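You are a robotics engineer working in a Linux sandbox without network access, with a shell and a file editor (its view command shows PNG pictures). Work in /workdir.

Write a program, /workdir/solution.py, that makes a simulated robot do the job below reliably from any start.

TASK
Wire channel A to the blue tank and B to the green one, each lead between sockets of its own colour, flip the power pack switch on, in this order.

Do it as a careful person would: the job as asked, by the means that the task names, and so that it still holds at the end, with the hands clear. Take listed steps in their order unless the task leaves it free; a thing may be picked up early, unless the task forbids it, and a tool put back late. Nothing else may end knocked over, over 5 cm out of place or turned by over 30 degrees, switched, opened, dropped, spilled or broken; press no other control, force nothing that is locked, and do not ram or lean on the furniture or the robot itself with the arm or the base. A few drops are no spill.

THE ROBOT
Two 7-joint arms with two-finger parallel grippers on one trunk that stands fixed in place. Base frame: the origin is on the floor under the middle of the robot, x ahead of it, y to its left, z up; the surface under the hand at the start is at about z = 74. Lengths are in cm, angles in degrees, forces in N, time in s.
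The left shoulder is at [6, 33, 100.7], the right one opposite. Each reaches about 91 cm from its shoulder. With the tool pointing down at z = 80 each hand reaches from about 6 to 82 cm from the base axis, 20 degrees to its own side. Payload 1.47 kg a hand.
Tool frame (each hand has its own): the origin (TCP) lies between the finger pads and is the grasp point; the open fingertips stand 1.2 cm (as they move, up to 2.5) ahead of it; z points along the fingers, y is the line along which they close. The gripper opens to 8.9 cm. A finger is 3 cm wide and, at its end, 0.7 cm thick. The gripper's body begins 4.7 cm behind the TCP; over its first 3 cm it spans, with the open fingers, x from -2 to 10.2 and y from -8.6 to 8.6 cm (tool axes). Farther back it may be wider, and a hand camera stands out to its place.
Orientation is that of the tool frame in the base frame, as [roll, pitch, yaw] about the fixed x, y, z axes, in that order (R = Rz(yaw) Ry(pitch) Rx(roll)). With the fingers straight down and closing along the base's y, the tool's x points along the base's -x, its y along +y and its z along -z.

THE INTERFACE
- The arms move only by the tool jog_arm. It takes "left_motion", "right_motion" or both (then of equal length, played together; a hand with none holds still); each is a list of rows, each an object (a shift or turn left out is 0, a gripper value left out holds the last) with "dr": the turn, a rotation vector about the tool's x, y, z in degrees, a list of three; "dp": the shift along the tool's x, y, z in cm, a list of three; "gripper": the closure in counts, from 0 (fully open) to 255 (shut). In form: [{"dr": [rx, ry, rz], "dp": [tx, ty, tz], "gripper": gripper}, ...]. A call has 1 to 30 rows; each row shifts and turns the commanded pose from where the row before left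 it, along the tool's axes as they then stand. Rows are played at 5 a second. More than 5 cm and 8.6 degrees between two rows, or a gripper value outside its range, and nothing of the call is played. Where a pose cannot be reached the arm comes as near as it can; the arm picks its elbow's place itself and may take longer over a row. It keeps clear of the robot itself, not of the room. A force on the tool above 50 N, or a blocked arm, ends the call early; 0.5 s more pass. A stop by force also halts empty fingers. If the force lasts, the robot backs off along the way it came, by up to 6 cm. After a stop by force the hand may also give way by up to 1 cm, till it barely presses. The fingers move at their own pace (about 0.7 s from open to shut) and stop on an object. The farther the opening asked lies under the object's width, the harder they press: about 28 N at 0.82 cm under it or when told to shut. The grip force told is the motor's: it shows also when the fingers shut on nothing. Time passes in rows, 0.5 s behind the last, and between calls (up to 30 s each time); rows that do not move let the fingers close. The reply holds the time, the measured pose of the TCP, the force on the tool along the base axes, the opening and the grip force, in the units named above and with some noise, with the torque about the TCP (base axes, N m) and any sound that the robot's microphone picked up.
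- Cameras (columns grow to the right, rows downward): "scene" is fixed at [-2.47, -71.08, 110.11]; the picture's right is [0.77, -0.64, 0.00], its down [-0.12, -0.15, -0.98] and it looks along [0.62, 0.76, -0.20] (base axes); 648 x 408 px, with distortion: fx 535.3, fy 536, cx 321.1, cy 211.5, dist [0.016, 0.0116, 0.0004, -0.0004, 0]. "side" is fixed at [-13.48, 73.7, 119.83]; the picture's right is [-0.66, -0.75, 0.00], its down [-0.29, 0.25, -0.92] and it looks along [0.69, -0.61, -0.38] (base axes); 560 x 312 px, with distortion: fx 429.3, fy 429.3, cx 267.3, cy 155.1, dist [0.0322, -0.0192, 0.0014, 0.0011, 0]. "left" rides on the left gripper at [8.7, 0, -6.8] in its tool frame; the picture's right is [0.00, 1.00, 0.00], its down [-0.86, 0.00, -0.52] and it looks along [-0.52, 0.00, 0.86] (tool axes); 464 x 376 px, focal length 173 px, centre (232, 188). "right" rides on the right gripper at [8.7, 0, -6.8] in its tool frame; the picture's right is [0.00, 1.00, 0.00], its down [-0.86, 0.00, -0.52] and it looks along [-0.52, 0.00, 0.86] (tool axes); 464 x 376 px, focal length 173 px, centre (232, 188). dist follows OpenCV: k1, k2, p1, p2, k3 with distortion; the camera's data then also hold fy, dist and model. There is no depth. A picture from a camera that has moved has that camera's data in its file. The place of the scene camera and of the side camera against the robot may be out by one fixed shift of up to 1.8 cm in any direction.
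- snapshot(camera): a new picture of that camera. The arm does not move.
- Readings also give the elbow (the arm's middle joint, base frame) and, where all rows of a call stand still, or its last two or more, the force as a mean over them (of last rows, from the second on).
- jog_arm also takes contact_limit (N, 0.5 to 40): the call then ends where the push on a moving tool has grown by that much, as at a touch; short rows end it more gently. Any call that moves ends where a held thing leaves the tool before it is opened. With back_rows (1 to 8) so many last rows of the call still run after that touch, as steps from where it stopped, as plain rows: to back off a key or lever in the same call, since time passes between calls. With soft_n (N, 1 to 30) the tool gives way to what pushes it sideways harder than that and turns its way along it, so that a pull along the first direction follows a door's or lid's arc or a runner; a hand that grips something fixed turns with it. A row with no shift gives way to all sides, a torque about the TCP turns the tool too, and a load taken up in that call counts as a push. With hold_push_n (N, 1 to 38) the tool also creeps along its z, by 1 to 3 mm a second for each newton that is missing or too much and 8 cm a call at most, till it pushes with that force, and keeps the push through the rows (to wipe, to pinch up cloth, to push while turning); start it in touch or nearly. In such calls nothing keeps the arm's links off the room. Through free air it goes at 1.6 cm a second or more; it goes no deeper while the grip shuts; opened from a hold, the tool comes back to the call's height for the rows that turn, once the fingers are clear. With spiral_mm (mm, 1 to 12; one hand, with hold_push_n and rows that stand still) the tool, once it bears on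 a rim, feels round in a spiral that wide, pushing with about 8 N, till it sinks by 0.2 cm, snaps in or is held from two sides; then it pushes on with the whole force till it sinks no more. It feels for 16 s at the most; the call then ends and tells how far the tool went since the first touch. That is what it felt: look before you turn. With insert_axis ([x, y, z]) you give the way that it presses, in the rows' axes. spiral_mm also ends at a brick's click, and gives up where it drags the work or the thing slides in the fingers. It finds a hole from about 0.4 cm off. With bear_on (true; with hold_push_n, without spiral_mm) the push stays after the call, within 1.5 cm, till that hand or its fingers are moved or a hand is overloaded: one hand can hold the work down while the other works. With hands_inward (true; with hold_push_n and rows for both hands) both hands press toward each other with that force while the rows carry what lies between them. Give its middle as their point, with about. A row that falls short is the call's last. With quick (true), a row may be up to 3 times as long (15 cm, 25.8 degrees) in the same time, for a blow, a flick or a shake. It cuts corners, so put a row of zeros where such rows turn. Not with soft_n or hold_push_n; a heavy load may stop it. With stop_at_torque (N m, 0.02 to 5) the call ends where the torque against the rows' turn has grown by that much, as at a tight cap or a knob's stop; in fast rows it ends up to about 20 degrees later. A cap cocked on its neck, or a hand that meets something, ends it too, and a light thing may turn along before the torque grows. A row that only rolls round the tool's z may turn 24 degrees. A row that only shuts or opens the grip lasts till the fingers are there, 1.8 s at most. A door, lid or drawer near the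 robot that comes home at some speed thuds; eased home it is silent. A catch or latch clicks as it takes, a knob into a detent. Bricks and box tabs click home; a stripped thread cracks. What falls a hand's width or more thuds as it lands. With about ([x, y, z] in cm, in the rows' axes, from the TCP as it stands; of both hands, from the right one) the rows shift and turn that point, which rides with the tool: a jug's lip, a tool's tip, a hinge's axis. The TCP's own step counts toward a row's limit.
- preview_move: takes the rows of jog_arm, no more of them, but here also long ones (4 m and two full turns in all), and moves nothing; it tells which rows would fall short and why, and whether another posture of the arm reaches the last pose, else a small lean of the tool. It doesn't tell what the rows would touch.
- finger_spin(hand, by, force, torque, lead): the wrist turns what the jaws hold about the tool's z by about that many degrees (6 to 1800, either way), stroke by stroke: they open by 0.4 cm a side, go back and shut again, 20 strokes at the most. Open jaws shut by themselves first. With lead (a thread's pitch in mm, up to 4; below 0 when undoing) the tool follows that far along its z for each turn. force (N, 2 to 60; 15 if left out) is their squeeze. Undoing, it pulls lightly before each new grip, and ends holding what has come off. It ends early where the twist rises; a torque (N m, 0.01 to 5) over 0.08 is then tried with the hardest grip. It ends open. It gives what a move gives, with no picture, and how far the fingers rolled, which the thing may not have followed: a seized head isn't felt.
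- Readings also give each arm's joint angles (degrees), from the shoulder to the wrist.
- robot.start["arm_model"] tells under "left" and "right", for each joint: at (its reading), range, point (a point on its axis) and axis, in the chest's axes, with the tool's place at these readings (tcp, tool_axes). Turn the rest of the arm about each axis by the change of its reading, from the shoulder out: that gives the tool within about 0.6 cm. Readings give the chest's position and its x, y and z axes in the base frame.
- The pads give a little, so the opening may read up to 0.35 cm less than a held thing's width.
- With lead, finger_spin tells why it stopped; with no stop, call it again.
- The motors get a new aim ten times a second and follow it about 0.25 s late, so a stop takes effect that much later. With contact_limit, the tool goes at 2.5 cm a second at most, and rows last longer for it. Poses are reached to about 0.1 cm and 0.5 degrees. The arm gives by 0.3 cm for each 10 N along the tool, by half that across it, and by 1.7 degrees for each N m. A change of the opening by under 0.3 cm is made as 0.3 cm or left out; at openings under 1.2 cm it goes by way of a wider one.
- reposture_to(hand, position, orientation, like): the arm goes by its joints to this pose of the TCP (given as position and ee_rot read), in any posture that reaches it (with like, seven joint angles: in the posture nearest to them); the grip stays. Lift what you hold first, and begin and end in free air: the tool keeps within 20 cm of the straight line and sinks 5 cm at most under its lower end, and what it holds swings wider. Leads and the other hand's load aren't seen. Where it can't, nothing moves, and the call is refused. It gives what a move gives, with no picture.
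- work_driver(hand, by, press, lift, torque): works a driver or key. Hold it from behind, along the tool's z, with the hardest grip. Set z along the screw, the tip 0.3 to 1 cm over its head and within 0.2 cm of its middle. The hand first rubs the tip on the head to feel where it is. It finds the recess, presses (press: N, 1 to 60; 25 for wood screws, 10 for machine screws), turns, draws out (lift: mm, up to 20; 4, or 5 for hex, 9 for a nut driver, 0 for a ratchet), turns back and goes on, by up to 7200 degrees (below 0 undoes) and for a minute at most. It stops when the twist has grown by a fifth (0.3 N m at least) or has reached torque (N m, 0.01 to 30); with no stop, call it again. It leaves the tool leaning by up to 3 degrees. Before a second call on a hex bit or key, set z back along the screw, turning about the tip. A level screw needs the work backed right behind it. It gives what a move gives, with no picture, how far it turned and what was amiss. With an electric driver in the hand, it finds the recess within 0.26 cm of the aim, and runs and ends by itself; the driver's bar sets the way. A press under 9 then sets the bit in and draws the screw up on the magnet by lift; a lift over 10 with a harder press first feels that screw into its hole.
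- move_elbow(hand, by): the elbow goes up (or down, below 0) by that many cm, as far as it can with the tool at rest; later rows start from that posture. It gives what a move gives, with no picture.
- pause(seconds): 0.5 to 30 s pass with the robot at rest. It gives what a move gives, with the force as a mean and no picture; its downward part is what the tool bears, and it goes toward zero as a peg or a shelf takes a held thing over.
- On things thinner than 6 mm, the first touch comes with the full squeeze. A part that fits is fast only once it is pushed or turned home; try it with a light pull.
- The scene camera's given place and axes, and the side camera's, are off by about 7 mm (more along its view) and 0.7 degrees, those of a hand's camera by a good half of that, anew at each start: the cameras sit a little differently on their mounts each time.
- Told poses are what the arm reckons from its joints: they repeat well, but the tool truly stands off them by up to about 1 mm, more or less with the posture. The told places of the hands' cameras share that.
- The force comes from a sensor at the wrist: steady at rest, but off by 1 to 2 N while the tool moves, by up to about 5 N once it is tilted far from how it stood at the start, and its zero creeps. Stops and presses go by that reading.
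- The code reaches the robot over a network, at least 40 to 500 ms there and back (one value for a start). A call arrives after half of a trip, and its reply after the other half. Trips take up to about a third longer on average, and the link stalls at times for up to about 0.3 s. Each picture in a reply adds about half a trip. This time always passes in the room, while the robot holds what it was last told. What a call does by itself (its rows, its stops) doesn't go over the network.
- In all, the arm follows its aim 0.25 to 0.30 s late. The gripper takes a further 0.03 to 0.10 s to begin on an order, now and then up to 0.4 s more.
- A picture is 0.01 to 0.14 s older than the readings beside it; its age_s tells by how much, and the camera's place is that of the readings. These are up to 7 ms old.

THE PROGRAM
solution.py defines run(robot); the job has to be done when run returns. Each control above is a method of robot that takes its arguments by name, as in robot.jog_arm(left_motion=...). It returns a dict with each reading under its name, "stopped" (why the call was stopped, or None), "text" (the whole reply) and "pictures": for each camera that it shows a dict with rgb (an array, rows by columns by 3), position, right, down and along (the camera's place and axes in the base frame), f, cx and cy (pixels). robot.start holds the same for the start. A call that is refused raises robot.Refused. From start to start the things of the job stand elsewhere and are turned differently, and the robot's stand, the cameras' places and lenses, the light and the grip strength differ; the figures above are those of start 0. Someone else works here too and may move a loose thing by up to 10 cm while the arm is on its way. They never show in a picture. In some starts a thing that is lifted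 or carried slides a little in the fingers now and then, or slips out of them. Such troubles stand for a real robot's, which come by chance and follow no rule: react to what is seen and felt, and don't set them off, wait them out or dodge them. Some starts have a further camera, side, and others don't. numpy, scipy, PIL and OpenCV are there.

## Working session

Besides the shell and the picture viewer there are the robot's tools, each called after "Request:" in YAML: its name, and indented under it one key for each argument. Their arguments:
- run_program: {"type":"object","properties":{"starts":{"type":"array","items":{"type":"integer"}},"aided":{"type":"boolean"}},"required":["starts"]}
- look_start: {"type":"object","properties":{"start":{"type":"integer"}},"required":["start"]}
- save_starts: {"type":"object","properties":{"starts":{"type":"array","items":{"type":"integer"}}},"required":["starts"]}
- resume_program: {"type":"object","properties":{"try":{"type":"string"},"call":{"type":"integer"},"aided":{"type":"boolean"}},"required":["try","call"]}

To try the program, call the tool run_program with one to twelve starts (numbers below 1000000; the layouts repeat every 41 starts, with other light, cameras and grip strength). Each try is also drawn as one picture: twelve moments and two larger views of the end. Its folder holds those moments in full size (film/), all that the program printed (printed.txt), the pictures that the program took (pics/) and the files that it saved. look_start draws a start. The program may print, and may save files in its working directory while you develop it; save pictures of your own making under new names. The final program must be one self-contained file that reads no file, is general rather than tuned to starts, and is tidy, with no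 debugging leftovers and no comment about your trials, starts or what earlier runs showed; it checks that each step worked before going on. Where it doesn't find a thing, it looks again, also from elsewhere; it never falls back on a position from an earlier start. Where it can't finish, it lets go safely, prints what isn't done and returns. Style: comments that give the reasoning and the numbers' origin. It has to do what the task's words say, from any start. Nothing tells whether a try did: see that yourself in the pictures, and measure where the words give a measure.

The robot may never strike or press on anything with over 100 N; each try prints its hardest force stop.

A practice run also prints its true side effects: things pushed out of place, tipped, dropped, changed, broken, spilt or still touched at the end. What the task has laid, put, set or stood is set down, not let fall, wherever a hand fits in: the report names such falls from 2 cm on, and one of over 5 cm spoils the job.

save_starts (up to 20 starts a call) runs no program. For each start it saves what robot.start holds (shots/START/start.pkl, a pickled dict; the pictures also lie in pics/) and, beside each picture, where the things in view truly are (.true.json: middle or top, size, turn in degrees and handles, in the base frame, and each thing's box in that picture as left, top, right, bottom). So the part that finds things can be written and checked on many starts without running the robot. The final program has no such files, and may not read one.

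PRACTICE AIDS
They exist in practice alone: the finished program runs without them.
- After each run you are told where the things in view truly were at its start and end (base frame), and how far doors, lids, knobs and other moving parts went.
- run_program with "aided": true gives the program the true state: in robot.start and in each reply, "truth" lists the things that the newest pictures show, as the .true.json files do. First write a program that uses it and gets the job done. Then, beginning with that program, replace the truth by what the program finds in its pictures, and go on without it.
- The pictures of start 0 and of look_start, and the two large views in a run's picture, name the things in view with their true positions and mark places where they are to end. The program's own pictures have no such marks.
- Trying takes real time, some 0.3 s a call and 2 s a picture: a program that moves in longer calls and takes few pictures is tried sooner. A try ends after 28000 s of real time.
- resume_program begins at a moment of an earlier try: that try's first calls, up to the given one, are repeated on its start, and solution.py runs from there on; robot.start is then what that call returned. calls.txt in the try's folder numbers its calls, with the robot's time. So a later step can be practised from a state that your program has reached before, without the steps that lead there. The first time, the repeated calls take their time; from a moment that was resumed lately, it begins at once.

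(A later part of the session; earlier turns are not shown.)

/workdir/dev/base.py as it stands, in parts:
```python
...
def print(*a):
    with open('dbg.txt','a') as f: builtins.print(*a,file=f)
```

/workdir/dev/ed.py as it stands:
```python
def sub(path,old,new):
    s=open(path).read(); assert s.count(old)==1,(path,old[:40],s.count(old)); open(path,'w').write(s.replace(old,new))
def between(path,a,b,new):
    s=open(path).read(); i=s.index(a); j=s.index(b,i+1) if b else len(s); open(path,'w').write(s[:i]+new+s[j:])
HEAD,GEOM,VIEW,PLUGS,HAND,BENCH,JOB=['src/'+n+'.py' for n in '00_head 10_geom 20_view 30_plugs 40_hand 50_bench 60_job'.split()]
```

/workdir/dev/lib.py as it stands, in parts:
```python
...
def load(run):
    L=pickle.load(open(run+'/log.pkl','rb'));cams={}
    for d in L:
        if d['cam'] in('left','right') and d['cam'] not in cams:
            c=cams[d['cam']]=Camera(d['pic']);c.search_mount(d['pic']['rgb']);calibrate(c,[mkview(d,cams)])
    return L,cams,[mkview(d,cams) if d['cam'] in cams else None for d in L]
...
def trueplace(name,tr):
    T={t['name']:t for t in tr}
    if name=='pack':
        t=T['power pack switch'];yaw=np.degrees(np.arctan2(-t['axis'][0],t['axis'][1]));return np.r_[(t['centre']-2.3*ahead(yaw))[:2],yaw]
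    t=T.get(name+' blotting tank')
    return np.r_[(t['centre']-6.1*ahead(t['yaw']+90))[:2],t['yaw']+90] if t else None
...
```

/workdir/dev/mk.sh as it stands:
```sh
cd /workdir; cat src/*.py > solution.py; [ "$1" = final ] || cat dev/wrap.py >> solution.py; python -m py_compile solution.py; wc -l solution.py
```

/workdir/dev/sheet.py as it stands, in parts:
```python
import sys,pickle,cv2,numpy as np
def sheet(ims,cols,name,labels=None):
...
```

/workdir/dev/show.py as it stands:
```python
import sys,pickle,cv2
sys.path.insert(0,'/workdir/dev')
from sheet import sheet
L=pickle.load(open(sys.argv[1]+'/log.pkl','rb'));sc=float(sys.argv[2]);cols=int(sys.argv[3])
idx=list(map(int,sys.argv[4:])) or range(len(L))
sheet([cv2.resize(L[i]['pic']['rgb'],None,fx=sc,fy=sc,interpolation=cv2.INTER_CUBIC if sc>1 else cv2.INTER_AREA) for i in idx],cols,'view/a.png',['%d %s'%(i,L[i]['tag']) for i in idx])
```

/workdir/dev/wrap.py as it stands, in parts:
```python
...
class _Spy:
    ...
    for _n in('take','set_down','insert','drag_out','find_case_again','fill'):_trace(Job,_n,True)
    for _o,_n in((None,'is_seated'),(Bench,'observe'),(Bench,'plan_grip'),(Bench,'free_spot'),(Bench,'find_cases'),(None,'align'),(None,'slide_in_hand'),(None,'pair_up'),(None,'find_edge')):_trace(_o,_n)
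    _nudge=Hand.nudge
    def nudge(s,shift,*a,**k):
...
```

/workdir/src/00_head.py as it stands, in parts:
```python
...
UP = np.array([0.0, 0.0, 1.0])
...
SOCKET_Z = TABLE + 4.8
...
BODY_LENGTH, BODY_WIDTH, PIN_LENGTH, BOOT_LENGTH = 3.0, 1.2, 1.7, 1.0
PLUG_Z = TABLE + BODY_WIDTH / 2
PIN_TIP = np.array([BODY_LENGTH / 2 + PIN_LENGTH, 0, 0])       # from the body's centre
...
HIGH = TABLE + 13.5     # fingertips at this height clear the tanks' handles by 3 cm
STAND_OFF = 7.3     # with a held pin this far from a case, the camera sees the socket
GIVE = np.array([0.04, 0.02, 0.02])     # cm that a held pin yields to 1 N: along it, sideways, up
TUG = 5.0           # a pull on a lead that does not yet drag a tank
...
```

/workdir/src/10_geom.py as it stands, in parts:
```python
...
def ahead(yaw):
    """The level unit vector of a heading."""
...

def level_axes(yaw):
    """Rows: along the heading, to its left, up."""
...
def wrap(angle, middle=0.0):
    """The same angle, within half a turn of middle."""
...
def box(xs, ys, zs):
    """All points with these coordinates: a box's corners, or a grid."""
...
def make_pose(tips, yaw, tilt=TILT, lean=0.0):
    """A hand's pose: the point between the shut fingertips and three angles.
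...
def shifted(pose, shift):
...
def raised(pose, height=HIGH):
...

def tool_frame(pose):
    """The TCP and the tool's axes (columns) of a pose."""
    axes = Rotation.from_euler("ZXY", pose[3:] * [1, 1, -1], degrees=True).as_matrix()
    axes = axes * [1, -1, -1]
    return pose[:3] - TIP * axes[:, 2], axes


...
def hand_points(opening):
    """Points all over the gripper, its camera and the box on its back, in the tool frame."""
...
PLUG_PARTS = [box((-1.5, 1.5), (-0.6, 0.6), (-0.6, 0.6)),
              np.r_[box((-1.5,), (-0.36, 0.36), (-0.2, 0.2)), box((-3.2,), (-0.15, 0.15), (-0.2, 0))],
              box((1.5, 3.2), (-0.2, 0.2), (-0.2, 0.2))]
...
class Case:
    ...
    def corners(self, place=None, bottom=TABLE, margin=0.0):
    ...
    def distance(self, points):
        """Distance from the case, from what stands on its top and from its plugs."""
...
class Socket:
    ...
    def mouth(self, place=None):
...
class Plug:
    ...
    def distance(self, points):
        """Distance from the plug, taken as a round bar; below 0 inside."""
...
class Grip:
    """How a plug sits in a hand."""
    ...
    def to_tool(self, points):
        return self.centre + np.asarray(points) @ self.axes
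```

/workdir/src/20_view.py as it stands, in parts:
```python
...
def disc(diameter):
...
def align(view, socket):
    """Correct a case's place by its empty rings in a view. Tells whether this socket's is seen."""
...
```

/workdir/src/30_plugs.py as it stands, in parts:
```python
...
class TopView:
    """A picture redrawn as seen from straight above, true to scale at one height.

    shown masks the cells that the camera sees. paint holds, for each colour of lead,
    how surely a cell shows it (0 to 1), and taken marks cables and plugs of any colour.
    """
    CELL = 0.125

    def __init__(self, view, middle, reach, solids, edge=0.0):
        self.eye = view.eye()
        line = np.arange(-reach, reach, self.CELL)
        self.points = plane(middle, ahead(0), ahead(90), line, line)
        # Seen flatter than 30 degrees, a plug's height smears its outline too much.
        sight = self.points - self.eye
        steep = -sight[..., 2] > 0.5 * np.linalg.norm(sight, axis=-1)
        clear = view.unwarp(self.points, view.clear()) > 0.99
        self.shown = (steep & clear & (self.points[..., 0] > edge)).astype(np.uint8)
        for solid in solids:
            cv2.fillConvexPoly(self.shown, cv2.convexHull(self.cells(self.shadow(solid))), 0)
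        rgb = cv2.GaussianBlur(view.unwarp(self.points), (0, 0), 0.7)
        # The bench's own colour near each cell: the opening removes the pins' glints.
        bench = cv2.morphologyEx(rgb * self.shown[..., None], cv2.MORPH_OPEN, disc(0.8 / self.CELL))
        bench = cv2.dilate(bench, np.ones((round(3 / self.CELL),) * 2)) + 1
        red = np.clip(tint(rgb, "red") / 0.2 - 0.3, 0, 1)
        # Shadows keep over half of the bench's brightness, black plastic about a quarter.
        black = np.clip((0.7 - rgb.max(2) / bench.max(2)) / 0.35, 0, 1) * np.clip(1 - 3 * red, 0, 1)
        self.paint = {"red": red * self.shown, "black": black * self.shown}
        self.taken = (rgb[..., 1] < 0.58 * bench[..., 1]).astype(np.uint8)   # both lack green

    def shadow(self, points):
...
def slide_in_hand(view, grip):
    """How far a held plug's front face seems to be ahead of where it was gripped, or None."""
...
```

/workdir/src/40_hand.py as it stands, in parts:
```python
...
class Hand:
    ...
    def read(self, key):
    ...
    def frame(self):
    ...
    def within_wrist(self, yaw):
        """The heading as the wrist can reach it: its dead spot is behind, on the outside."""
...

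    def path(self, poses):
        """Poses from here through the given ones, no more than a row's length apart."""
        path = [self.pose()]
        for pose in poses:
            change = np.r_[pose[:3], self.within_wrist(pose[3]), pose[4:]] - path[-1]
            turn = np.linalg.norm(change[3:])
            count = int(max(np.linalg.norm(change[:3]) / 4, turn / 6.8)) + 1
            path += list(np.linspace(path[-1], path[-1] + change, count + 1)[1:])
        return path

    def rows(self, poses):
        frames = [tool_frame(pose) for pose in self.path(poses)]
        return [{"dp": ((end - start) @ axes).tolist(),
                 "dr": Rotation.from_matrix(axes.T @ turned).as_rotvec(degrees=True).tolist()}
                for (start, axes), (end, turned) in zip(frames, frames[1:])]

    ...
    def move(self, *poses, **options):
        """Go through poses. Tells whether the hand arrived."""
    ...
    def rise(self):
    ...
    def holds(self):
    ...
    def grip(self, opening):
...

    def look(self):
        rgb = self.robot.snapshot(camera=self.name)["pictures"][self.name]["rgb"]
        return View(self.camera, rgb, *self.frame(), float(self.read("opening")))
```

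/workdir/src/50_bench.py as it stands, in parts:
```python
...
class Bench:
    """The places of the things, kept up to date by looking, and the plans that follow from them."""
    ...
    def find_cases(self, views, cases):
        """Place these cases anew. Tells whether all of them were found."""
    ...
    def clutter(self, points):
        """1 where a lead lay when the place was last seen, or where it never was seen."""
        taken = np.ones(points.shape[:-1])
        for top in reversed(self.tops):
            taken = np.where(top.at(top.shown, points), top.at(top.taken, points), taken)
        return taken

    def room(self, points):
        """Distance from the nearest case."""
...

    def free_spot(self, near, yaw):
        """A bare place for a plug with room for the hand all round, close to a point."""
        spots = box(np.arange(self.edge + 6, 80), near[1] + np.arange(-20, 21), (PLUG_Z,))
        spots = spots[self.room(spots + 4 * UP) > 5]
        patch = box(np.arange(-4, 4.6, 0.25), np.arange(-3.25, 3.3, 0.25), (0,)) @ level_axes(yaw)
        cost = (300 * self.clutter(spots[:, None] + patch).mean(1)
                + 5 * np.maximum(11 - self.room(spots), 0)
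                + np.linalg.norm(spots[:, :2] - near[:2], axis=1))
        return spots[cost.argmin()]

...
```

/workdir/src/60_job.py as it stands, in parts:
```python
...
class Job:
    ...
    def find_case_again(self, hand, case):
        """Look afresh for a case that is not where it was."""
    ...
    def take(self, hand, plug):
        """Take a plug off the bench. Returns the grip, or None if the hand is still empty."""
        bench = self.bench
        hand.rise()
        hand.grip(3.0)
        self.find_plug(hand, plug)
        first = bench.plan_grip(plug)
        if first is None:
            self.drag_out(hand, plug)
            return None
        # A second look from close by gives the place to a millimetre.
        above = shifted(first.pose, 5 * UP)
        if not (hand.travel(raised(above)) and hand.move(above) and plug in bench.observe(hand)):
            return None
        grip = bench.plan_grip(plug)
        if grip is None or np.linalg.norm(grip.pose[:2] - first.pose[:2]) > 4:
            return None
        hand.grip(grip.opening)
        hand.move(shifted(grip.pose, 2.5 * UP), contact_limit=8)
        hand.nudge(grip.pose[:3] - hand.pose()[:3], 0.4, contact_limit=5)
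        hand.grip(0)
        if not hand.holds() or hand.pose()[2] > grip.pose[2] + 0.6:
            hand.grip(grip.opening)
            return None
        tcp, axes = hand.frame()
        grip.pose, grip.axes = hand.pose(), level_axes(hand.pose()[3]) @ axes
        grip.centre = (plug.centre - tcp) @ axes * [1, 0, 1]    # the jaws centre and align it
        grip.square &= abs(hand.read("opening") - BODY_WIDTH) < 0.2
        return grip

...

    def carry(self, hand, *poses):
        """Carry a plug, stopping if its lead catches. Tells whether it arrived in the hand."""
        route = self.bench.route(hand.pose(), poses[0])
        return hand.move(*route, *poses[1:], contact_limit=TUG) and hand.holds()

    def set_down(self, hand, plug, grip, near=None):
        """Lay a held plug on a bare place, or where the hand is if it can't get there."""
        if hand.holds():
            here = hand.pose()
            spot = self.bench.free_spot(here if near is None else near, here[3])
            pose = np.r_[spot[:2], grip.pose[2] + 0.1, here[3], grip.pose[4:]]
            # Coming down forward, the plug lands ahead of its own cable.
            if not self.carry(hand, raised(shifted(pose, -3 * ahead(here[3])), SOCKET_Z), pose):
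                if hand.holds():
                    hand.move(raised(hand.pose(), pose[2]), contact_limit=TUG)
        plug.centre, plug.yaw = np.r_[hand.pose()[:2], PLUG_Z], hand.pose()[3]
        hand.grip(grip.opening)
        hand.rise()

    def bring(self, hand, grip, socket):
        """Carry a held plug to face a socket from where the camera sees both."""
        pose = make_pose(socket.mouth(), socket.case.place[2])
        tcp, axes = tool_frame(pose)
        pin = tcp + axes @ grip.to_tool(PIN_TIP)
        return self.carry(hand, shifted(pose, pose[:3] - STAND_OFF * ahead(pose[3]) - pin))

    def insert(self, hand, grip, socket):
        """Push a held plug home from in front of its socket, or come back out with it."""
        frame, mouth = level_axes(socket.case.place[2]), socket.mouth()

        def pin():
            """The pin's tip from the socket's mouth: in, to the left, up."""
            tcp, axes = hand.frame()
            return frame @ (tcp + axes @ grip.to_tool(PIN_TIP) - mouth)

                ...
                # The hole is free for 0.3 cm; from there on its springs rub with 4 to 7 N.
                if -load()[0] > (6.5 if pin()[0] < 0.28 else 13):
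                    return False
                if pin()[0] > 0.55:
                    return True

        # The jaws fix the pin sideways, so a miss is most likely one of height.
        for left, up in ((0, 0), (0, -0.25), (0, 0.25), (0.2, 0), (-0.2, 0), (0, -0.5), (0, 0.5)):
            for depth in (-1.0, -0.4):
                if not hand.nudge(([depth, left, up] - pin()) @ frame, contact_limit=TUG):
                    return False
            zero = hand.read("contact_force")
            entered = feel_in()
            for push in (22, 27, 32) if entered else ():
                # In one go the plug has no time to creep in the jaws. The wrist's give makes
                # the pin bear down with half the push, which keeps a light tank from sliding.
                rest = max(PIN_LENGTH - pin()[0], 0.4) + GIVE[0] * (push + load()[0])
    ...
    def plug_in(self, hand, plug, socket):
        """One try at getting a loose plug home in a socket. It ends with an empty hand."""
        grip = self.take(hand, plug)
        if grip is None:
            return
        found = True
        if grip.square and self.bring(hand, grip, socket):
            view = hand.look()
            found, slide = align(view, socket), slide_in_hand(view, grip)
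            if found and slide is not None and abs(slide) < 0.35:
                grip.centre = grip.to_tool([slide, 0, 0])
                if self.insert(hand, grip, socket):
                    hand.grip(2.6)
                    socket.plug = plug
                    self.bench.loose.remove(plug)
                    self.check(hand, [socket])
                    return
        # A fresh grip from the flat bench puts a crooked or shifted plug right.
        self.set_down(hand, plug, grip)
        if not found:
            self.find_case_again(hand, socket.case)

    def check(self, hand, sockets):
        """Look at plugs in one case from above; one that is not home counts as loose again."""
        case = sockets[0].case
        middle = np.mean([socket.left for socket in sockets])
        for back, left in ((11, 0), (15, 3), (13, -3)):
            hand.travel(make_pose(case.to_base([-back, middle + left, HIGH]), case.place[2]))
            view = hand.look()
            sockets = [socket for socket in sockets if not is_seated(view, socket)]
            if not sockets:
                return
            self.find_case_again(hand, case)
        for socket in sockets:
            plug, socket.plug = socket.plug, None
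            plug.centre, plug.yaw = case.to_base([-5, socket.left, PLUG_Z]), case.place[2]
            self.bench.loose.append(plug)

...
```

View /workdir/runs/016_start8/film.png

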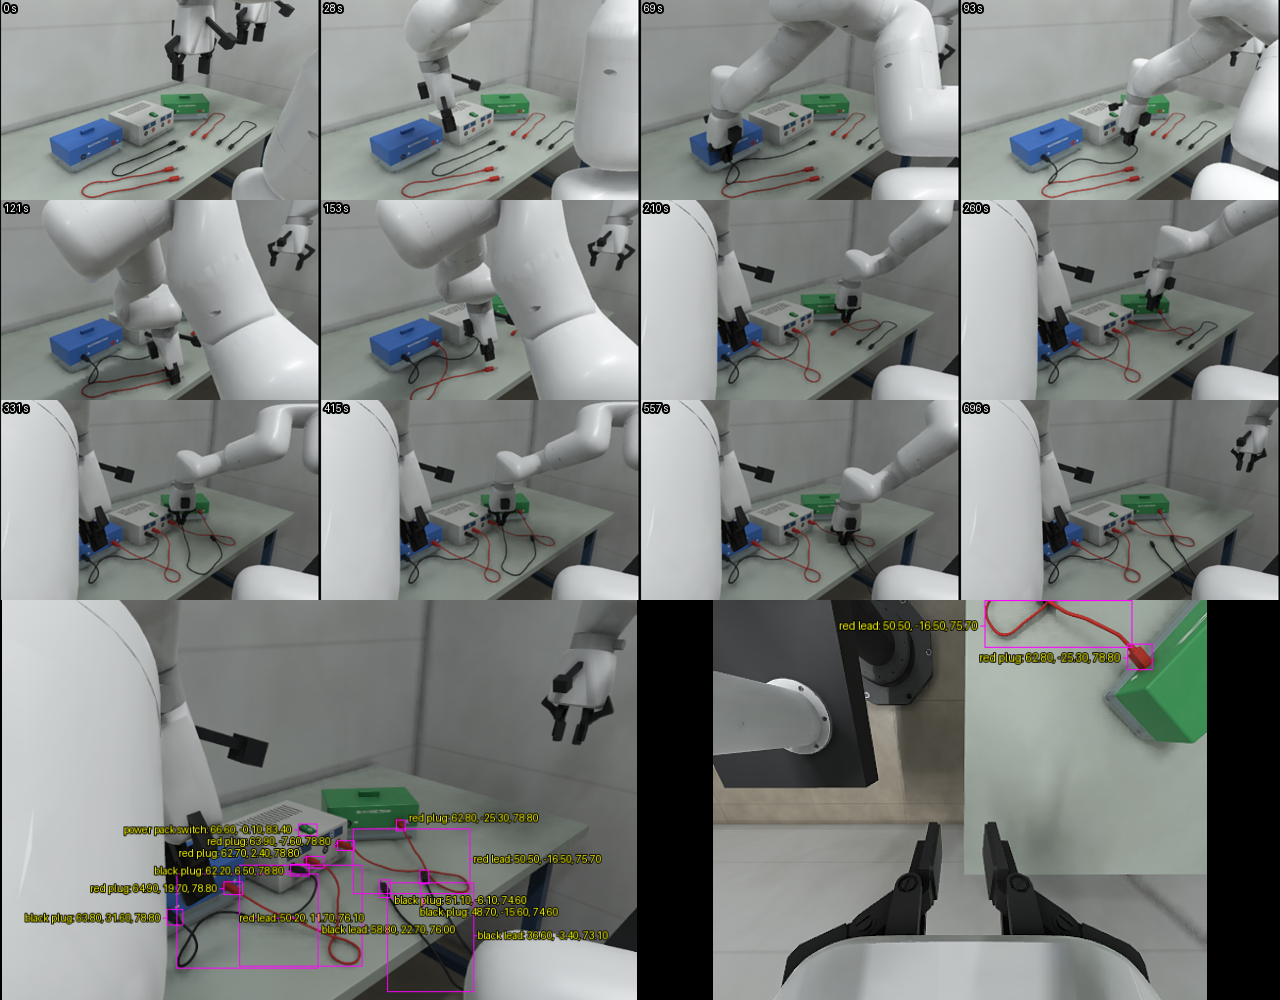

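```bash
cd /workdir && sed -n '/^#184 /,/^#203 /p' runs/016_start8/dbg.txt | cut -c1-330 | grep -v '^  \.' | grep -v 'take/' | head -30; sed -n '/^#156 /,/^#160 /p' runs/016_start4/dbg.txt | cut -c1-330; python dev/show.py runs/016_start10 1.5 2 25 27
```

```text
#156 t255/377 jog r plug_in/take/grip [42.09, 3.65, 76.71] [-179.9, 0.4, 79.4] F [-0.4, 0.3, -0.2] op 1.21 [ 51  26  -5 118   4  36 -37]  
== take  -> <grip [42.08  3.63 74.21 79.4   0.1  -0.4 ] 3.0 False [-2.03 -0.    2.12]>
>> set_down [<red [41.7   1.64] 79> <grip [42.08  3.63 74.21 79.4   0.1  -0.4 ] 3.0 False [-2.03 -0.    2.12]>]
== free_spot [[42.08  3.63 74.21 79.4   0.1  -0.4 ] 79.40] -> [38.    8.63 74.6 ]
#157 t263/399 jog r set_down/carry/move [37.9, 8.19, 77.58] [-179.9, 0.3, 79.4] F [-0.5, 0.3, -0.3] op 1.21 [ 55  26  -3 116   2  38 -28] stopped in row 6 (right hand): the force on the tool changed by as much as was asked; the commanded pose now lies on the row's line, as far along as the tool got 
#158 t264/402 jog r plug_in/set_down/move [37.96, 8.14, 77.51] [-179.9, 0.3, 79.4] F [-0.3, 0.3, -0.3] op 1.21 [ 55  26  -3 116   2  38 -28] stopped in row 1 (right hand): the force on the tool changed by as much as was asked; the commanded pose now lies on the row's line, as far along as the tool got 
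#159 t265/404 jog r plug_in/set_down/grip [37.95, 8.15, 77.52] [-179.9, 0.3, 79.4] F [-0.1, 0.4, -0.2] op 3.01 [ 55  26  -3 116   2  38 -28]  
#160 t266/405 jog r set_down/rise/move [37.84, 8.05, 89.98] [-179.9, 0.3, 79.4] F [-0.2, 0.3, -0.6] op 3.01 [ 54  14  -2 111   0  55 -28]  
```

View /workdir/view/a.png

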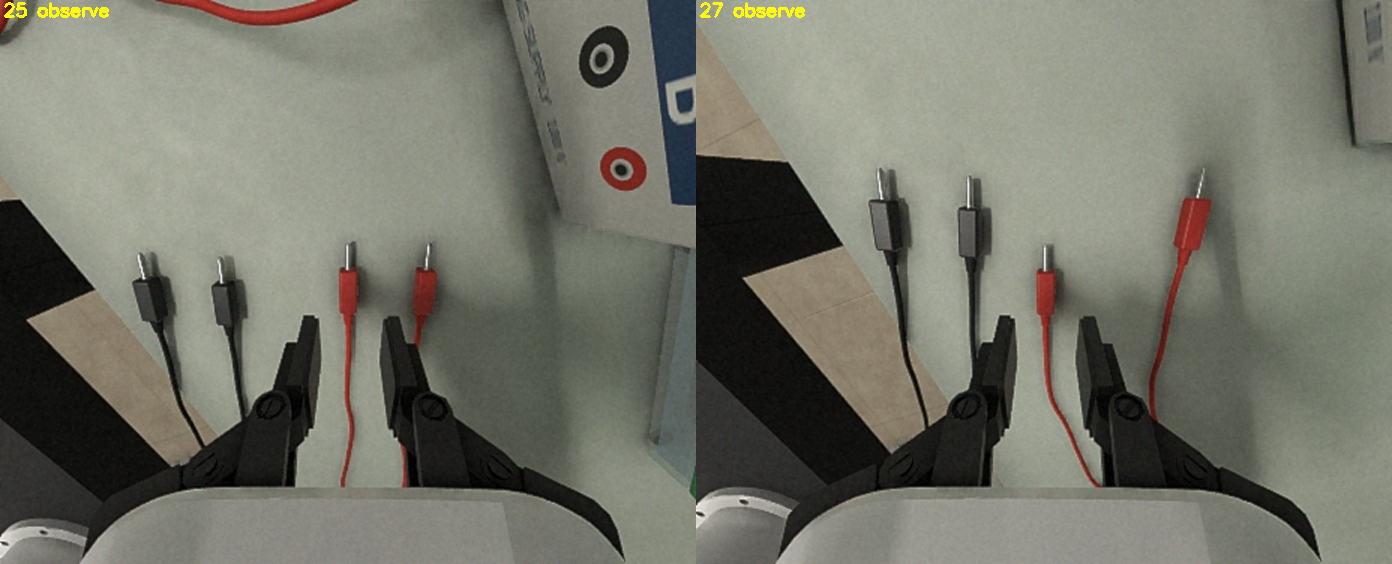

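```bash
cd /workdir && grep -A7 -E '^#(185|199) ' runs/016_start8/dbg.txt | cut -c1-300; grep -E 'SNAP' runs/016_start8/dbg.txt | sed -n '33,42p'
```

```text
#185 t274/431 jog r plug_in/take/grip [40.1, -16.41, 76.87] [179.9, -9.7, 98.2] F [-0.2, 0.7, -0.6] op 1.2 [ 146  -11 -125  150    2   22  -80]  
== take  -> <grip [ 40.04 -15.99  74.41  98.18  -0.1    9.7 ] 3.0 True [ 0.28 -0.    2.35]>
#186 t292/483 jog r plug_in/bring/carry/move [60.06, -9.62, 81.02] [179.9, -9.6, -36.6] F [-0.9, -0.1, 0.9] op 1.2 [ 79  58 -68 100  54  58  31] stopped in row 28 (right hand): the force on the tool changed by as much as was asked; the commanded pose now lies on the row's line, as far along as the t
>> set_down [<black [ 39.94 -15.76] 99> <grip [ 40.04 -15.99  74.41  98.18  -0.1    9.7 ] 3.0 True [ 0.28 -0.    2.35]>]
== free_spot [[ 60.39  -9.87  78.56 -36.62  -0.1    9.6 ] -36.62] -> [ 51.5  -11.87  74.6 ]
#187 t305/519 jog r set_down/carry/move [51.17, -11.64, 76.93] [179.9, -9.6, -37.0] F [-0.6, 0.6, 0.0] op 1.2 [ 93  54 -68 121  59  47  28]  
#188 t306/522 jog r plug_in/set_down/grip [51.16, -11.65, 76.93] [179.9, -9.6, -37.0] F [-0.6, 0.4, 0.3] op 3.0 [ 93  54 -68 121  59  47  28]  
#189 t307/523 jog r set_down/rise/move [51.07, -11.66, 90.05] [180.0, -9.7, -37.0] F [-0.4, 0.9, -0.4] op 3.0 [104  47 -88 118  45  62  33]  
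--
#199 t318/535 jog r plug_in/take/grip [50.56, -11.63, 76.92] [179.8, -10.0, -32.2] F [0.6, 0.1, -0.2] op 1.23 [ 94  52 -68 123  59  45  23]  
== take  -> <grip [ 50.92 -11.87  74.46 -32.23  -0.2   10.  ] 3.0 True [0.22 0.   2.39]>
#200 t331/574 jog r plug_in/bring/carry/move [60.44, -9.68, 81.14] [-179.9, -9.7, -36.8] F [-3.0, -0.7, 0.3] op 1.2 [ 78  57 -67  99  53  57  32] stopped in row 11 (right hand): the force on the tool changed by as much as was asked; the commanded pose now lies on the row's line, as far along as the 
>> set_down [<black [ 51.03 -12.06] -32> <grip [ 50.92 -11.87  74.46 -32.23  -0.2   10.  ] 3.0 True [0.22 0.   2.39]>]
== free_spot [[ 60.78  -9.93  78.68 -36.78   0.1    9.7 ] -36.78] -> [50.5  -5.93 74.6 ]
#201 t345/613 jog r set_down/carry/move [50.25, -5.64, 77.0] [180.0, -10.1, -37.0] F [0.1, 0.3, 0.3] op 1.2 [ 96  55 -67 116  56  49  37]  
#202 t346/615 jog r plug_in/set_down/grip [50.25, -5.64, 77.01] [180.0, -10.1, -37.0] F [0.1, 0.3, 0.5] op 3.0 [ 96  55 -67 116  56  49  37]  
#203 t348/616 jog r set_down/rise/move [50.27, -5.62, 89.95] [-179.9, -10.1, -37.1] F [0.4, 0.3, 0.1] op 3.0 [105  47 -84 113  44  62  41]  
#162 SNAP 32 right fill/plug_in
#175 SNAP 33 right fill/plug_in/check
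#178 SNAP 34 right find_plug/observe
#181 SNAP 35 right take/observe
#192 SNAP 36 right find_plug/observe
#195 SNAP 37 right take/observe
#206 SNAP 38 right find_plug/observe
#209 SNAP 39 right take/observe
#220 SNAP 40 right find_plug/observe
#222 SNAP 41 right find_plug/observe
```

```bash
cd /workdir && python dev/show.py runs/016_start8 1.0 3 33 34 36 38 39 41; grep -m1 'fill.*green black' runs/016_start8/dbg.txt;  grep -m1 'fill.*B red' runs/016_start8/dbg.txt
```

```text
>> fill [<black [ 40.04 -15.66] 95> <green black [ 67.28 -21.12 -36.91]>]
>> fill [<red [ 56.43 -13.44] 105> <B red [64.21 -0.37  6.84]>]
```

View /workdir/view/a.png

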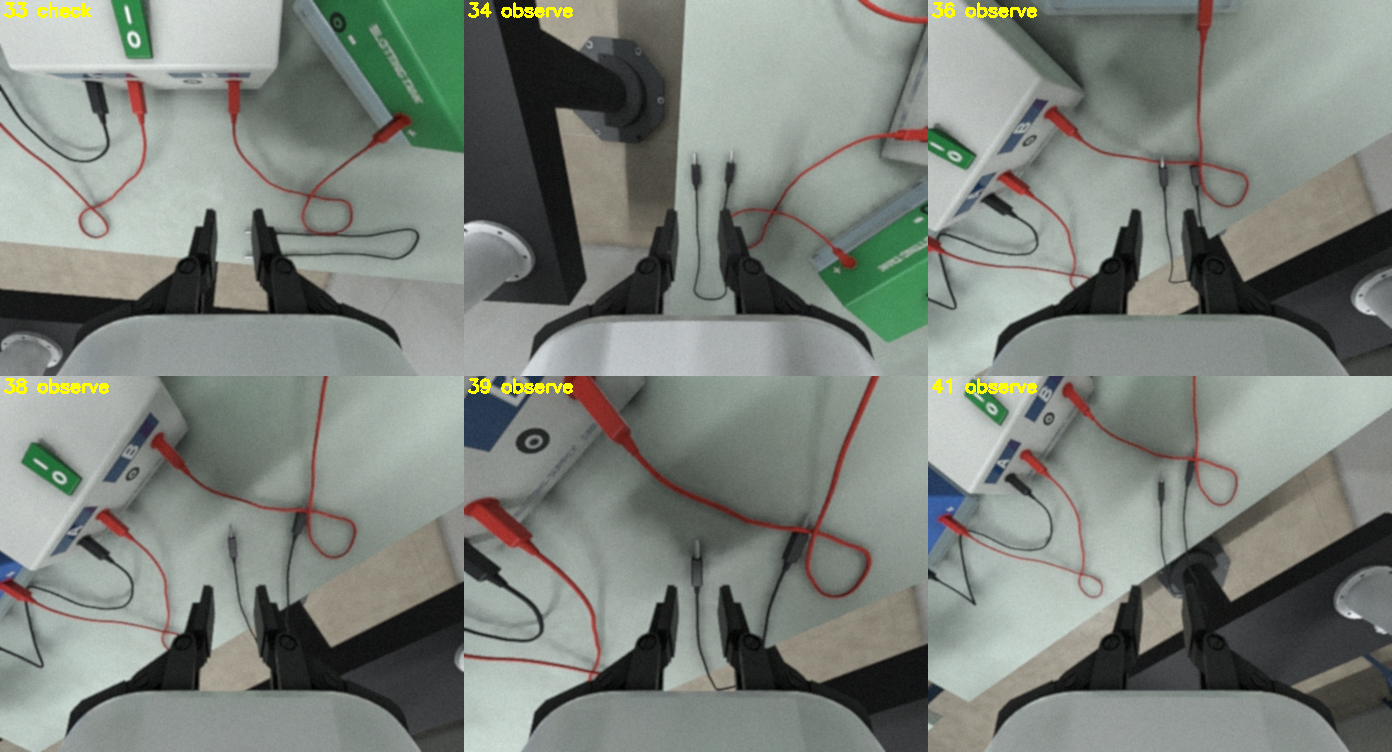

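```bash
cd /workdir && python - <<'EOF'
exec(open('dev/ed.py').read())
sub(HEAD,'STAND_OFF = 7.3 ','CARRY = SOCKET_Z + 0.5  # just over the cables that leave the sockets, so a slip falls little\nSTAND_OFF = 7.3 ')
sub(GEOM,'def tool_frame','''def sweep(poses, shift, turn):
    """Poses along straight lines through the given ones, at most a shift and a turn apart."""
    path = [poses[0]]
    for start, end in zip(poses, poses[1:]):
        change = end - start
        count = int(max(np.linalg.norm(change[:3]) / shift, np.linalg.norm(change[3:]) / turn)) + 1
        path += list(np.linspace(start, end, count + 1)[1:])
    return path


def tool_frame''')
sub(GEOM,'''        return self.centre + np.asarray(points) @ self.axes
''','''        return self.centre + np.asarray(points) @ self.axes

    def facing(self, socket, offset, lean):
        """The hand's pose that puts the pin's tip at an offset (in, left, up) from a socket."""
        yaw = socket.case.place[2]
        pose = make_pose(socket.mouth() + offset @ level_axes(yaw), yaw, lean=lean)
        tcp, axes = tool_frame(pose)
        return shifted(pose, pose[:3] - tcp - axes @ self.to_tool(PIN_TIP))
''')
between(HAND,'    def path','        return [{"dp"','''    def rows(self, poses):
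        poses = [np.r_[pose[:3], self.within_wrist(pose[3]), pose[4:]] for pose in poses]
        # With the TCP's own swing, 4 cm and 6.8 degrees keep a row within its limits.
        frames = [tool_frame(pose) for pose in sweep([self.pose()] + poses, 4, 6.8)]
''')
sub(HAND,'''    def look(self):''','''    def release(self, opening):
        """Open the jaws and draw them off a plug the way they point."""
        self.grip(opening)
        self.nudge(-1.5 * self.frame()[1][:, 2], 2.0)

    def look(self):''')
sub(PLUGS,'''        self.taken = (rgb[..., 1] < 0.58 * bench[..., 1]).astype(np.uint8)   # both lack green
''','''        # Cables of both colours lack green; unlike shadows they are thin, so a closing fills them.
        filled = cv2.morphologyEx(rgb[..., 1], cv2.MORPH_CLOSE, disc(1.1 / self.CELL))
        self.cables = (rgb[..., 1] < 0.68 * filled).astype(np.uint8)
''')
sub(PLUGS,'and taken marks cables and plugs of any colour.','and cables marks thin lines of either.')
sub(BENCH,'top.taken','top.cables')
sub(BENCH,'''1 where a lead lay when''','''1 where a cable lay when''')
between(BENCH,'    def free_spot',None,'''    def free_spot(self, plug, near, yaw):
        """A bare place for a plug with room for the hand all round, close to a point."""
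        spots = box(np.arange(self.edge + 6, 80), near[1] + np.arange(-20, 21), (PLUG_Z,))
        spots = spots[self.room(spots + 4 * UP) > 5]
        patch = box(np.arange(-4, 4.6, 0.25), np.arange(-3.25, 3.3, 0.25), (0,)) @ level_axes(yaw)
        cost = (300 * self.clutter(spots[:, None] + patch).mean(1)
                + 5 * np.maximum(11 - self.room(spots), 0)
                + 10 * sum(np.maximum(4 - other.distance(spots), 0)
                           for other in self.loose if other is not plug)
                + np.linalg.norm(spots[:, :2] - near[:2], axis=1))
        return spots[cost.argmin()]

    def gaps(self, poses, grip):
        """How near a hand and the plug in it come to the cases, all along a way."""
        points = np.r_[hand_points(2.0), grip.to_tool(np.concatenate(PLUG_PARTS))]
        return np.array([self.room(tcp + points @ axes.T).min()
                         for tcp, axes in map(tool_frame, sweep(poses, 1.5, 12))])

    def plan_route(self, grip, start, goal):
        """Poses that carry a plug to a goal low over the bench, bending away from the cases."""
        start, end = raised(start, max(start[2], CARRY)), raised(goal, max(goal[2], CARRY))

        def route(back):
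            bends = [shifted(pose, [-back, 0, 0]) for pose in (start, end) if back]
            return [start, *bends, end]

        back = min((0, 2, 4, 7, 10, 14), key=lambda back: back / 50 + np.sum(
            np.maximum(1.5 - self.gaps(route(back), grip), 0) ** 3))
        return route(back) + [goal]

    def plan_approach(self, grip, socket):
        """The offset from which to look at a socket and go toward it, and the hand's lean.

        Where another case or its plugs are in the way, the hand comes in higher or from
        the side, and rolls about the pin, which is round.
        """
        def cost(option):
            offset, lean = option
            offsets = [offset, [-1, 0, offset[2]], [-1, 0, 0]]
            gap = self.gaps([grip.facing(socket, offset, lean) for offset in offsets], grip).min()
            return max(0.95 - gap, 0) + abs(offset[1]) / 50 + offset[2] / 20 + abs(lean) / 150

        offsets = box((-STAND_OFF,), (0, 2.5, -2.5, 5, -5), (0.7, 2.2))
        return min(product(offsets, (0, 15, -15, 30, -30)), key=cost)


''')
sub(JOB,'self.bench.route(hand.pose(), poses[0])','self.bench.plan_route(grip, hand.pose(), poses[0])')
sub(JOB,'def carry(self, hand, *poses)','def carry(self, hand, grip, *poses)')
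sub(JOB,'self.carry(hand, raised(shifted(pose, -3 * ahead(here[3])), SOCKET_Z), pose)','self.carry(hand, grip, raised(shifted(pose, -3 * ahead(here[3])), CARRY), pose)')
sub(JOB,'free_spot(here if','free_spot(plug, here if')
sub(JOB,'''        hand.grip(grip.opening)
        hand.rise()
''','''        hand.release(grip.opening)
''')
between(JOB,'    def bring','    def insert','''    def aim(self, hand, grip, socket):
        """Carry a held plug to just before a socket, and see exactly where both are.

        Tells whether the plug is ready to go in; None if the socket is not there.
        """
        offset, lean = self.bench.plan_approach(grip, socket)
        if not self.carry(hand, grip, grip.facing(socket, offset, lean)):
            return False
        view = hand.look()
        if not align(view, socket):
            return None
        slide = slide_in_hand(view, grip)
        if not hand.move(grip.facing(socket, [-1.2, 0, offset[2]], lean), contact_limit=TUG):
            return False
        if slide is None:       # something dark lay behind the plug
            slide = slide_in_hand(hand.look(), grip)
        if slide is None or abs(slide) > 0.35:
            return False
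        grip.centre = grip.to_tool([slide, 0, 0])
        return hand.holds()

''')
between(JOB,'        found = True\n','    def check','''        ready = grip.square and self.aim(hand, grip, socket)
        if ready and self.insert(hand, grip, socket):
            hand.release(2.2)
            socket.plug = plug
            self.bench.loose.remove(plug)
            self.check(hand, [socket])
            return
        # A fresh grip from the flat bench puts a crooked or shifted plug right.
        self.set_down(hand, plug, grip)
        if ready is None:
            self.find_case_again(hand, socket.case)

''')
sub('dev/wrap.py',"(Bench,'free_spot')","(Bench,'free_spot'),(Bench,'plan_approach'),(Bench,'plan_route')")
EOF
sh dev/mk.sh; ls shots | head -30; cat > dev/t.py <<'EOF'
exec(open('dev/lib.py').read())
def truth(s):
    T={}
    for f in glob.glob(f'shots/{s}/pics/*.true.json'):
        d=json.load(open(f))
        for t in (d if isinstance(d,list) else d['things']): T[t['name']+str(t.get('centre'))]=t
    return list(T.values())
g=Grip(None,3,True,np.array([.3,0,2.33]),level_axes(0)@tool_frame(make_pose([0,0,0],0))[1])
for s in range(20):
    try: tr=truth(s)
    except Exception as e: print(s,e);continue
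    B=Bench()
    for c in B.cases: c.place=trueplace(c.name,tr) if tr else None
    B.cases=[c for c in B.cases if c.place is not None];out=[];t=time.time()
    for c in B.cases:
        for k in c.sockets:
            for c2 in B.cases:
                for k2 in c2.sockets:k2.plug=k2 is not k
            o,l=B.plan_approach(g,k);gap=B.gaps([g.facing(k,x,l) for x in(o,[-1,0,o[2]],[-1,0,0])],g).min()
            if l or o[1] or o[2]>1 or gap<.95: out.append((k.name,k.colour,o[1],o[2],l,round(gap,2)))
    print(s,[(c.name[0],*c.place.round(0).astype(int).tolist()) for c in B.cases],[' '.join(map(str,o)) for o in out],round(time.time()-t))
EOF
python dev/t.py
```

```text
1317 solution.py
0
1
10
11
12
13
14
15
16
17
18
19
2
3
4
5
6
7
8
9
0 [('p', 61, 5, 6), ('b', 53, 31, 2)] [] 5
1 [('p', 56, 0, 6)] [] 2
2 [('p', 58, 11, 6), ('b', 57, 36, -1)] [] 5
3 [('p', 51, 0, -8), ('b', 60, 25, -5), ('g', 50, -27, 3)] [] 10
4 [('p', 57, 5, 14)] [] 2
5 [('p', 64, 9, -10), ('g', 67, -17, -12)] [] 5
6 [('p', 66, 10, 3), ('b', 63, 36, 12)] [] 5
7 [('p', 57, -6, 1)] [] 2
8 [('p', 64, 0, 7)] [] 2
9 [('p', 66, -1, 7)] [] 2
10 [('p', 61, -6, 8), ('b', 59, 21, 11)] [] 6
11 [('p', 56, 6, 7), ('g', 56, -22, -8)] [] 4
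12 [('p', 62, -10, 5), ('b', 58, 16, 13)] [] 4
13 [('p', 65, 5, -5)] [] 2
14 [('p', 65, 6, -5)] [] 2
15 [('p', 50, 1, -2), ('b', 49, 24, 21)] [] 5
16 [('p', 55, -5, 1), ('b', 51, 22, 0), ('g', 58, -31, 13)] [] 10
17 [('p', 57, 0, 9), ('b', 50, 25, 12), ('g', 53, -23, -17)] [] 10
18 [('p', 64, -1, -2)] [] 2
19 [('p', 68, 0, -2)] [] 2
```

```bash
cd /workdir && cat > dev/t.py <<'EOF'
exec(open('dev/lib.py').read())
g=Grip(None,3,True,np.array([.3,0,2.33]),level_axes(0)@tool_frame(make_pose([0,0,0],0))[1])
for run in ['runs/016_start8','runs/016_start4','runs/016_start10']+sorted(glob.glob('runs/009_*')+glob.glob('runs/010_*')):
    B=Bench();L,cams,V=load(run)
    V=[v for v in V[:6] if v];ok=B.find_cases(V[2:4],B.cases)
    if not ok: print(run,'no');continue
    out=[]
    for c in B.cases:
        for k in c.sockets:
            for c2 in B.cases:
                for k2 in c2.sockets:k2.plug=k2 is not k
            o,l=B.plan_approach(g,k);gap=B.gaps([g.facing(k,x,l) for x in(o,[-1,0,o[2]],[-1,0,0])],g).min()
            if l or o[1] or o[2]>1 or gap<.95: out.append((k.name,k.colour,o[1],o[2],l,round(gap,2)))
    print(run[9:],[(c.name[0],*c.place.round(0).astype(int).tolist()) for c in B.cases],[' '.join(map(str,o)) for o in out])
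EOF
python dev/t.py
```

```text
runs/016_start8 no
start4 [('p', 57, 5, 15), ('b', 58, 32, 1), ('g', 64, -22, 2)] []
start10 [('p', 60, -6, 7), ('b', 59, 20, 11), ('g', 68, -30, -3)] []
start1 [('p', 56, -1, 6), ('b', 62, 25, 6), ('g', 62, -25, -31)] ['green black -2.5 0.7 0 1.0']
start12 [('p', 62, -10, 5), ('b', 58, 15, 14), ('g', 72, -35, 5)] []
start13 [('p', 65, 5, -4), ('b', 63, 30, 12), ('g', 71, -21, -7)] []
start14 [('p', 65, 6, -6), ('b', 60, 31, -11), ('g', 62, -21, -7)] []
start2 [('p', 58, 11, 7), ('b', 57, 35, 0), ('g', 61, -15, -10)] []
runs/009_start5 no
start6 [('p', 66, 11, 3), ('b', 63, 36, 12), ('g', 72, -14, 7)] []
start9 [('p', 66, -1, 7), ('b', 64, 25, 32), ('g', 71, -26, -5)] []
runs/010_start16 no
runs/010_start18 no
runs/010_start7 no
```

```bash
cd /workdir && cat > dev/t.py <<'EOF'
exec(open('dev/lib.py').read())
g=Grip(None,3,True,np.array([.3,0,2.33]),level_axes(0)@tool_frame(make_pose([0,0,0],0))[1])
for gp in([67.28,-21.12,-36.91],[68,-20.5,-40],[70,-21,-35]):
    B=Bench();B.cases=[B.pack,B.tanks[1]];B.pack.place=np.array([64.21,-.37,6.84]);B.tanks[1].place=np.array(gp)
    out=[]
    for c in B.cases:
        for k in c.sockets:
            for c2 in B.cases:
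                for k2 in c2.sockets:k2.plug=k2 is not k
            o,l=B.plan_approach(g,k);gap=B.gaps([g.facing(k,x,l) for x in(o,[-1,0,o[2]],[-1,0,0])],g).min()
            if l or o[1] or o[2]>1 or gap<.95: out.append((k.name,k.colour,o[1],o[2],l,round(gap,2)))
    print(gp,[' '.join(map(str,o)) for o in out], B.pack.distance(B.tanks[1].corners()).min())
EOF
python dev/t.py; grep -E 'find_cases|find_edge|pair_up' runs/016_start8/dbg.txt runs/016_start17/dbg.txt| cut -c1-250 | head -12
```

```text
[67.28, -21.12, -36.91] ['green black -5.0 0.7 30 0.63'] 2.7386479322755015
[68, -20.5, -40] ['green black 0.0 0.7 0 0.0'] 2.6188982201965807
[70, -21, -35] ['green black -5.0 0.7 30 0.69'] 2.7011284397446786
runs/016_start8/dbg.txt:== find_cases [[] [<pack [64.27 -0.5   6.41]> <blue [65.7  25.94  5.85]> <green None>]] -> False
runs/016_start8/dbg.txt:== find_cases [[] [<green [ 68.23 -20.7  -37.  ]>]] -> True
runs/016_start8/dbg.txt:== find_edge [[] 55.88] -> 36.50
runs/016_start8/dbg.txt:== pair_up [[<black [56.78 -1.03] -94> <black [51.82 -0.66] -95> <black [ 44.85 -15.1 ] 98> <black [ 39.98 -15.81] 97>]] -> [[<black [56.78 -1.03] -94> <black [51.82 -0.66] -95>] [<black [ 44.85 -15.1 ] 98> <black [ 39.98 -15.
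runs/016_start8/dbg.txt:== pair_up [[<red [ 51.6  -15.08] 106> <red [ 56.45 -13.79] 106> <red [45.77 11.85] -115> <red [41.22 14.  ] -116>]] -> [[<red [45.77 11.85] -115> <red [41.22 14.  ] -116>] [<red [ 51.6  -15.08] 106> <red [ 56.45 -13.79] 106>]
runs/016_start17/dbg.txt:== find_cases [[] [<pack [56.71  0.03  8.95]> <blue None> <green [ 53.22 -22.32 -17.08]>]] -> False
runs/016_start17/dbg.txt:== find_cases [[] [<blue [50.28 24.92 12.32]>]] -> True
runs/016_start17/dbg.txt:== find_edge [[] 42.66] -> 22.00
runs/016_start17/dbg.txt:== pair_up [[<black [41.22 13.53] -122> <black [29.87 -5.33] 117> <black [34.2  -2.58] 117> <black [37.07 16.25] -123>]] -> [[<black [41.22 13.53] -122> <black [37.07 16.25] -123>] [<black [29.87 -5.33] 117> <black [34.2  -2.
runs/016_start17/dbg.txt:== pair_up [[<red [40.68 -5.18] 58> <red [45.29 -7.26] 65> <red [33.65  8.21] -80> <red [28.7   7.37] -81>]] -> [[<red [33.65  8.21] -80> <red [28.7   7.37] -81>] [<red [40.68 -5.18] 58> <red [45.29 -7.26] 65>]]
```

```bash
cd /workdir && python - <<'EOF'
exec(open('dev/ed.py').read())
between(BENCH,'    def gaps','    def plan_route','''    def gaps(self, poses, grip):
        """How near a hand and the plug in it come to the cases, all along a way."""
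        boot = [-BODY_LENGTH / 2 - BOOT_LENGTH, 0, 0]
        points = np.r_[hand_points(1.6), grip.to_tool([*PLUG_PARTS[0], boot])]
        return np.array([self.room(tcp + points @ axes.T).min()
                         for tcp, axes in map(tool_frame, sweep(poses, 1.5, 12))])

    def risk(self, poses, grip):
        """A cost for a way that grows steeply as the gaps shrink under 1.5 cm."""
        return np.sum(np.maximum(1.5 - self.gaps(poses, grip), 0) ** 3)

''')
sub(BENCH,'''        back = min((0, 2, 4, 7, 10, 14), key=lambda back: back / 50 + np.sum(
            np.maximum(1.5 - self.gaps(route(back), grip), 0) ** 3))
''','''        back = min((0, 2, 4, 7, 10, 14), key=lambda back: back / 50 + self.risk(route(back), grip))
''')
between(BENCH,'            offsets = [offset, [-1',None,'''            way = [grip.facing(socket, stage, lean)
                   for stage in (offset, [-CLOSE, 0, offset[2]], [-CLOSE, 0, 0])]
            return self.risk(way, grip) + abs(offset[1]) / 30 + offset[2] / 8 + abs(lean) / 60

        offsets = box((-STAND_OFF,), (0, 2.5, -2.5, 5, -5, 7.5, -7.5), (0.5, 2.2))
        return min(product(offsets, (0, 15, -15, 30, -30)), key=cost)


''')
sub(JOB,'[-1.2, 0, offset[2]]','[-CLOSE, 0, offset[2]]')
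sub(JOB,'for depth in (-1.0, -0.4):','for depth in (-CLOSE, -0.35):')
sub(HEAD,'GIVE =','CLOSE = 0.8         # a pin this far from a case is sure not to touch it yet\nGIVE =')
sub('dev/t.py','(o,[-1,0,o[2]],[-1,0,0])','(o,[-.8,0,o[2]],[-.8,0,0])')
EOF
python dev/t.py; sh dev/mk.sh
```

```text
[67.28, -21.12, -36.91] ['green black -7.5 0.5 30 1.05'] 2.7386479322755015
[68, -20.5, -40] ['green black -7.5 0.5 30 0.55'] 2.6188982201965807
[70, -21, -35] ['green black -7.5 0.5 30 1.23'] 2.7011284397446786
1322 solution.py
```

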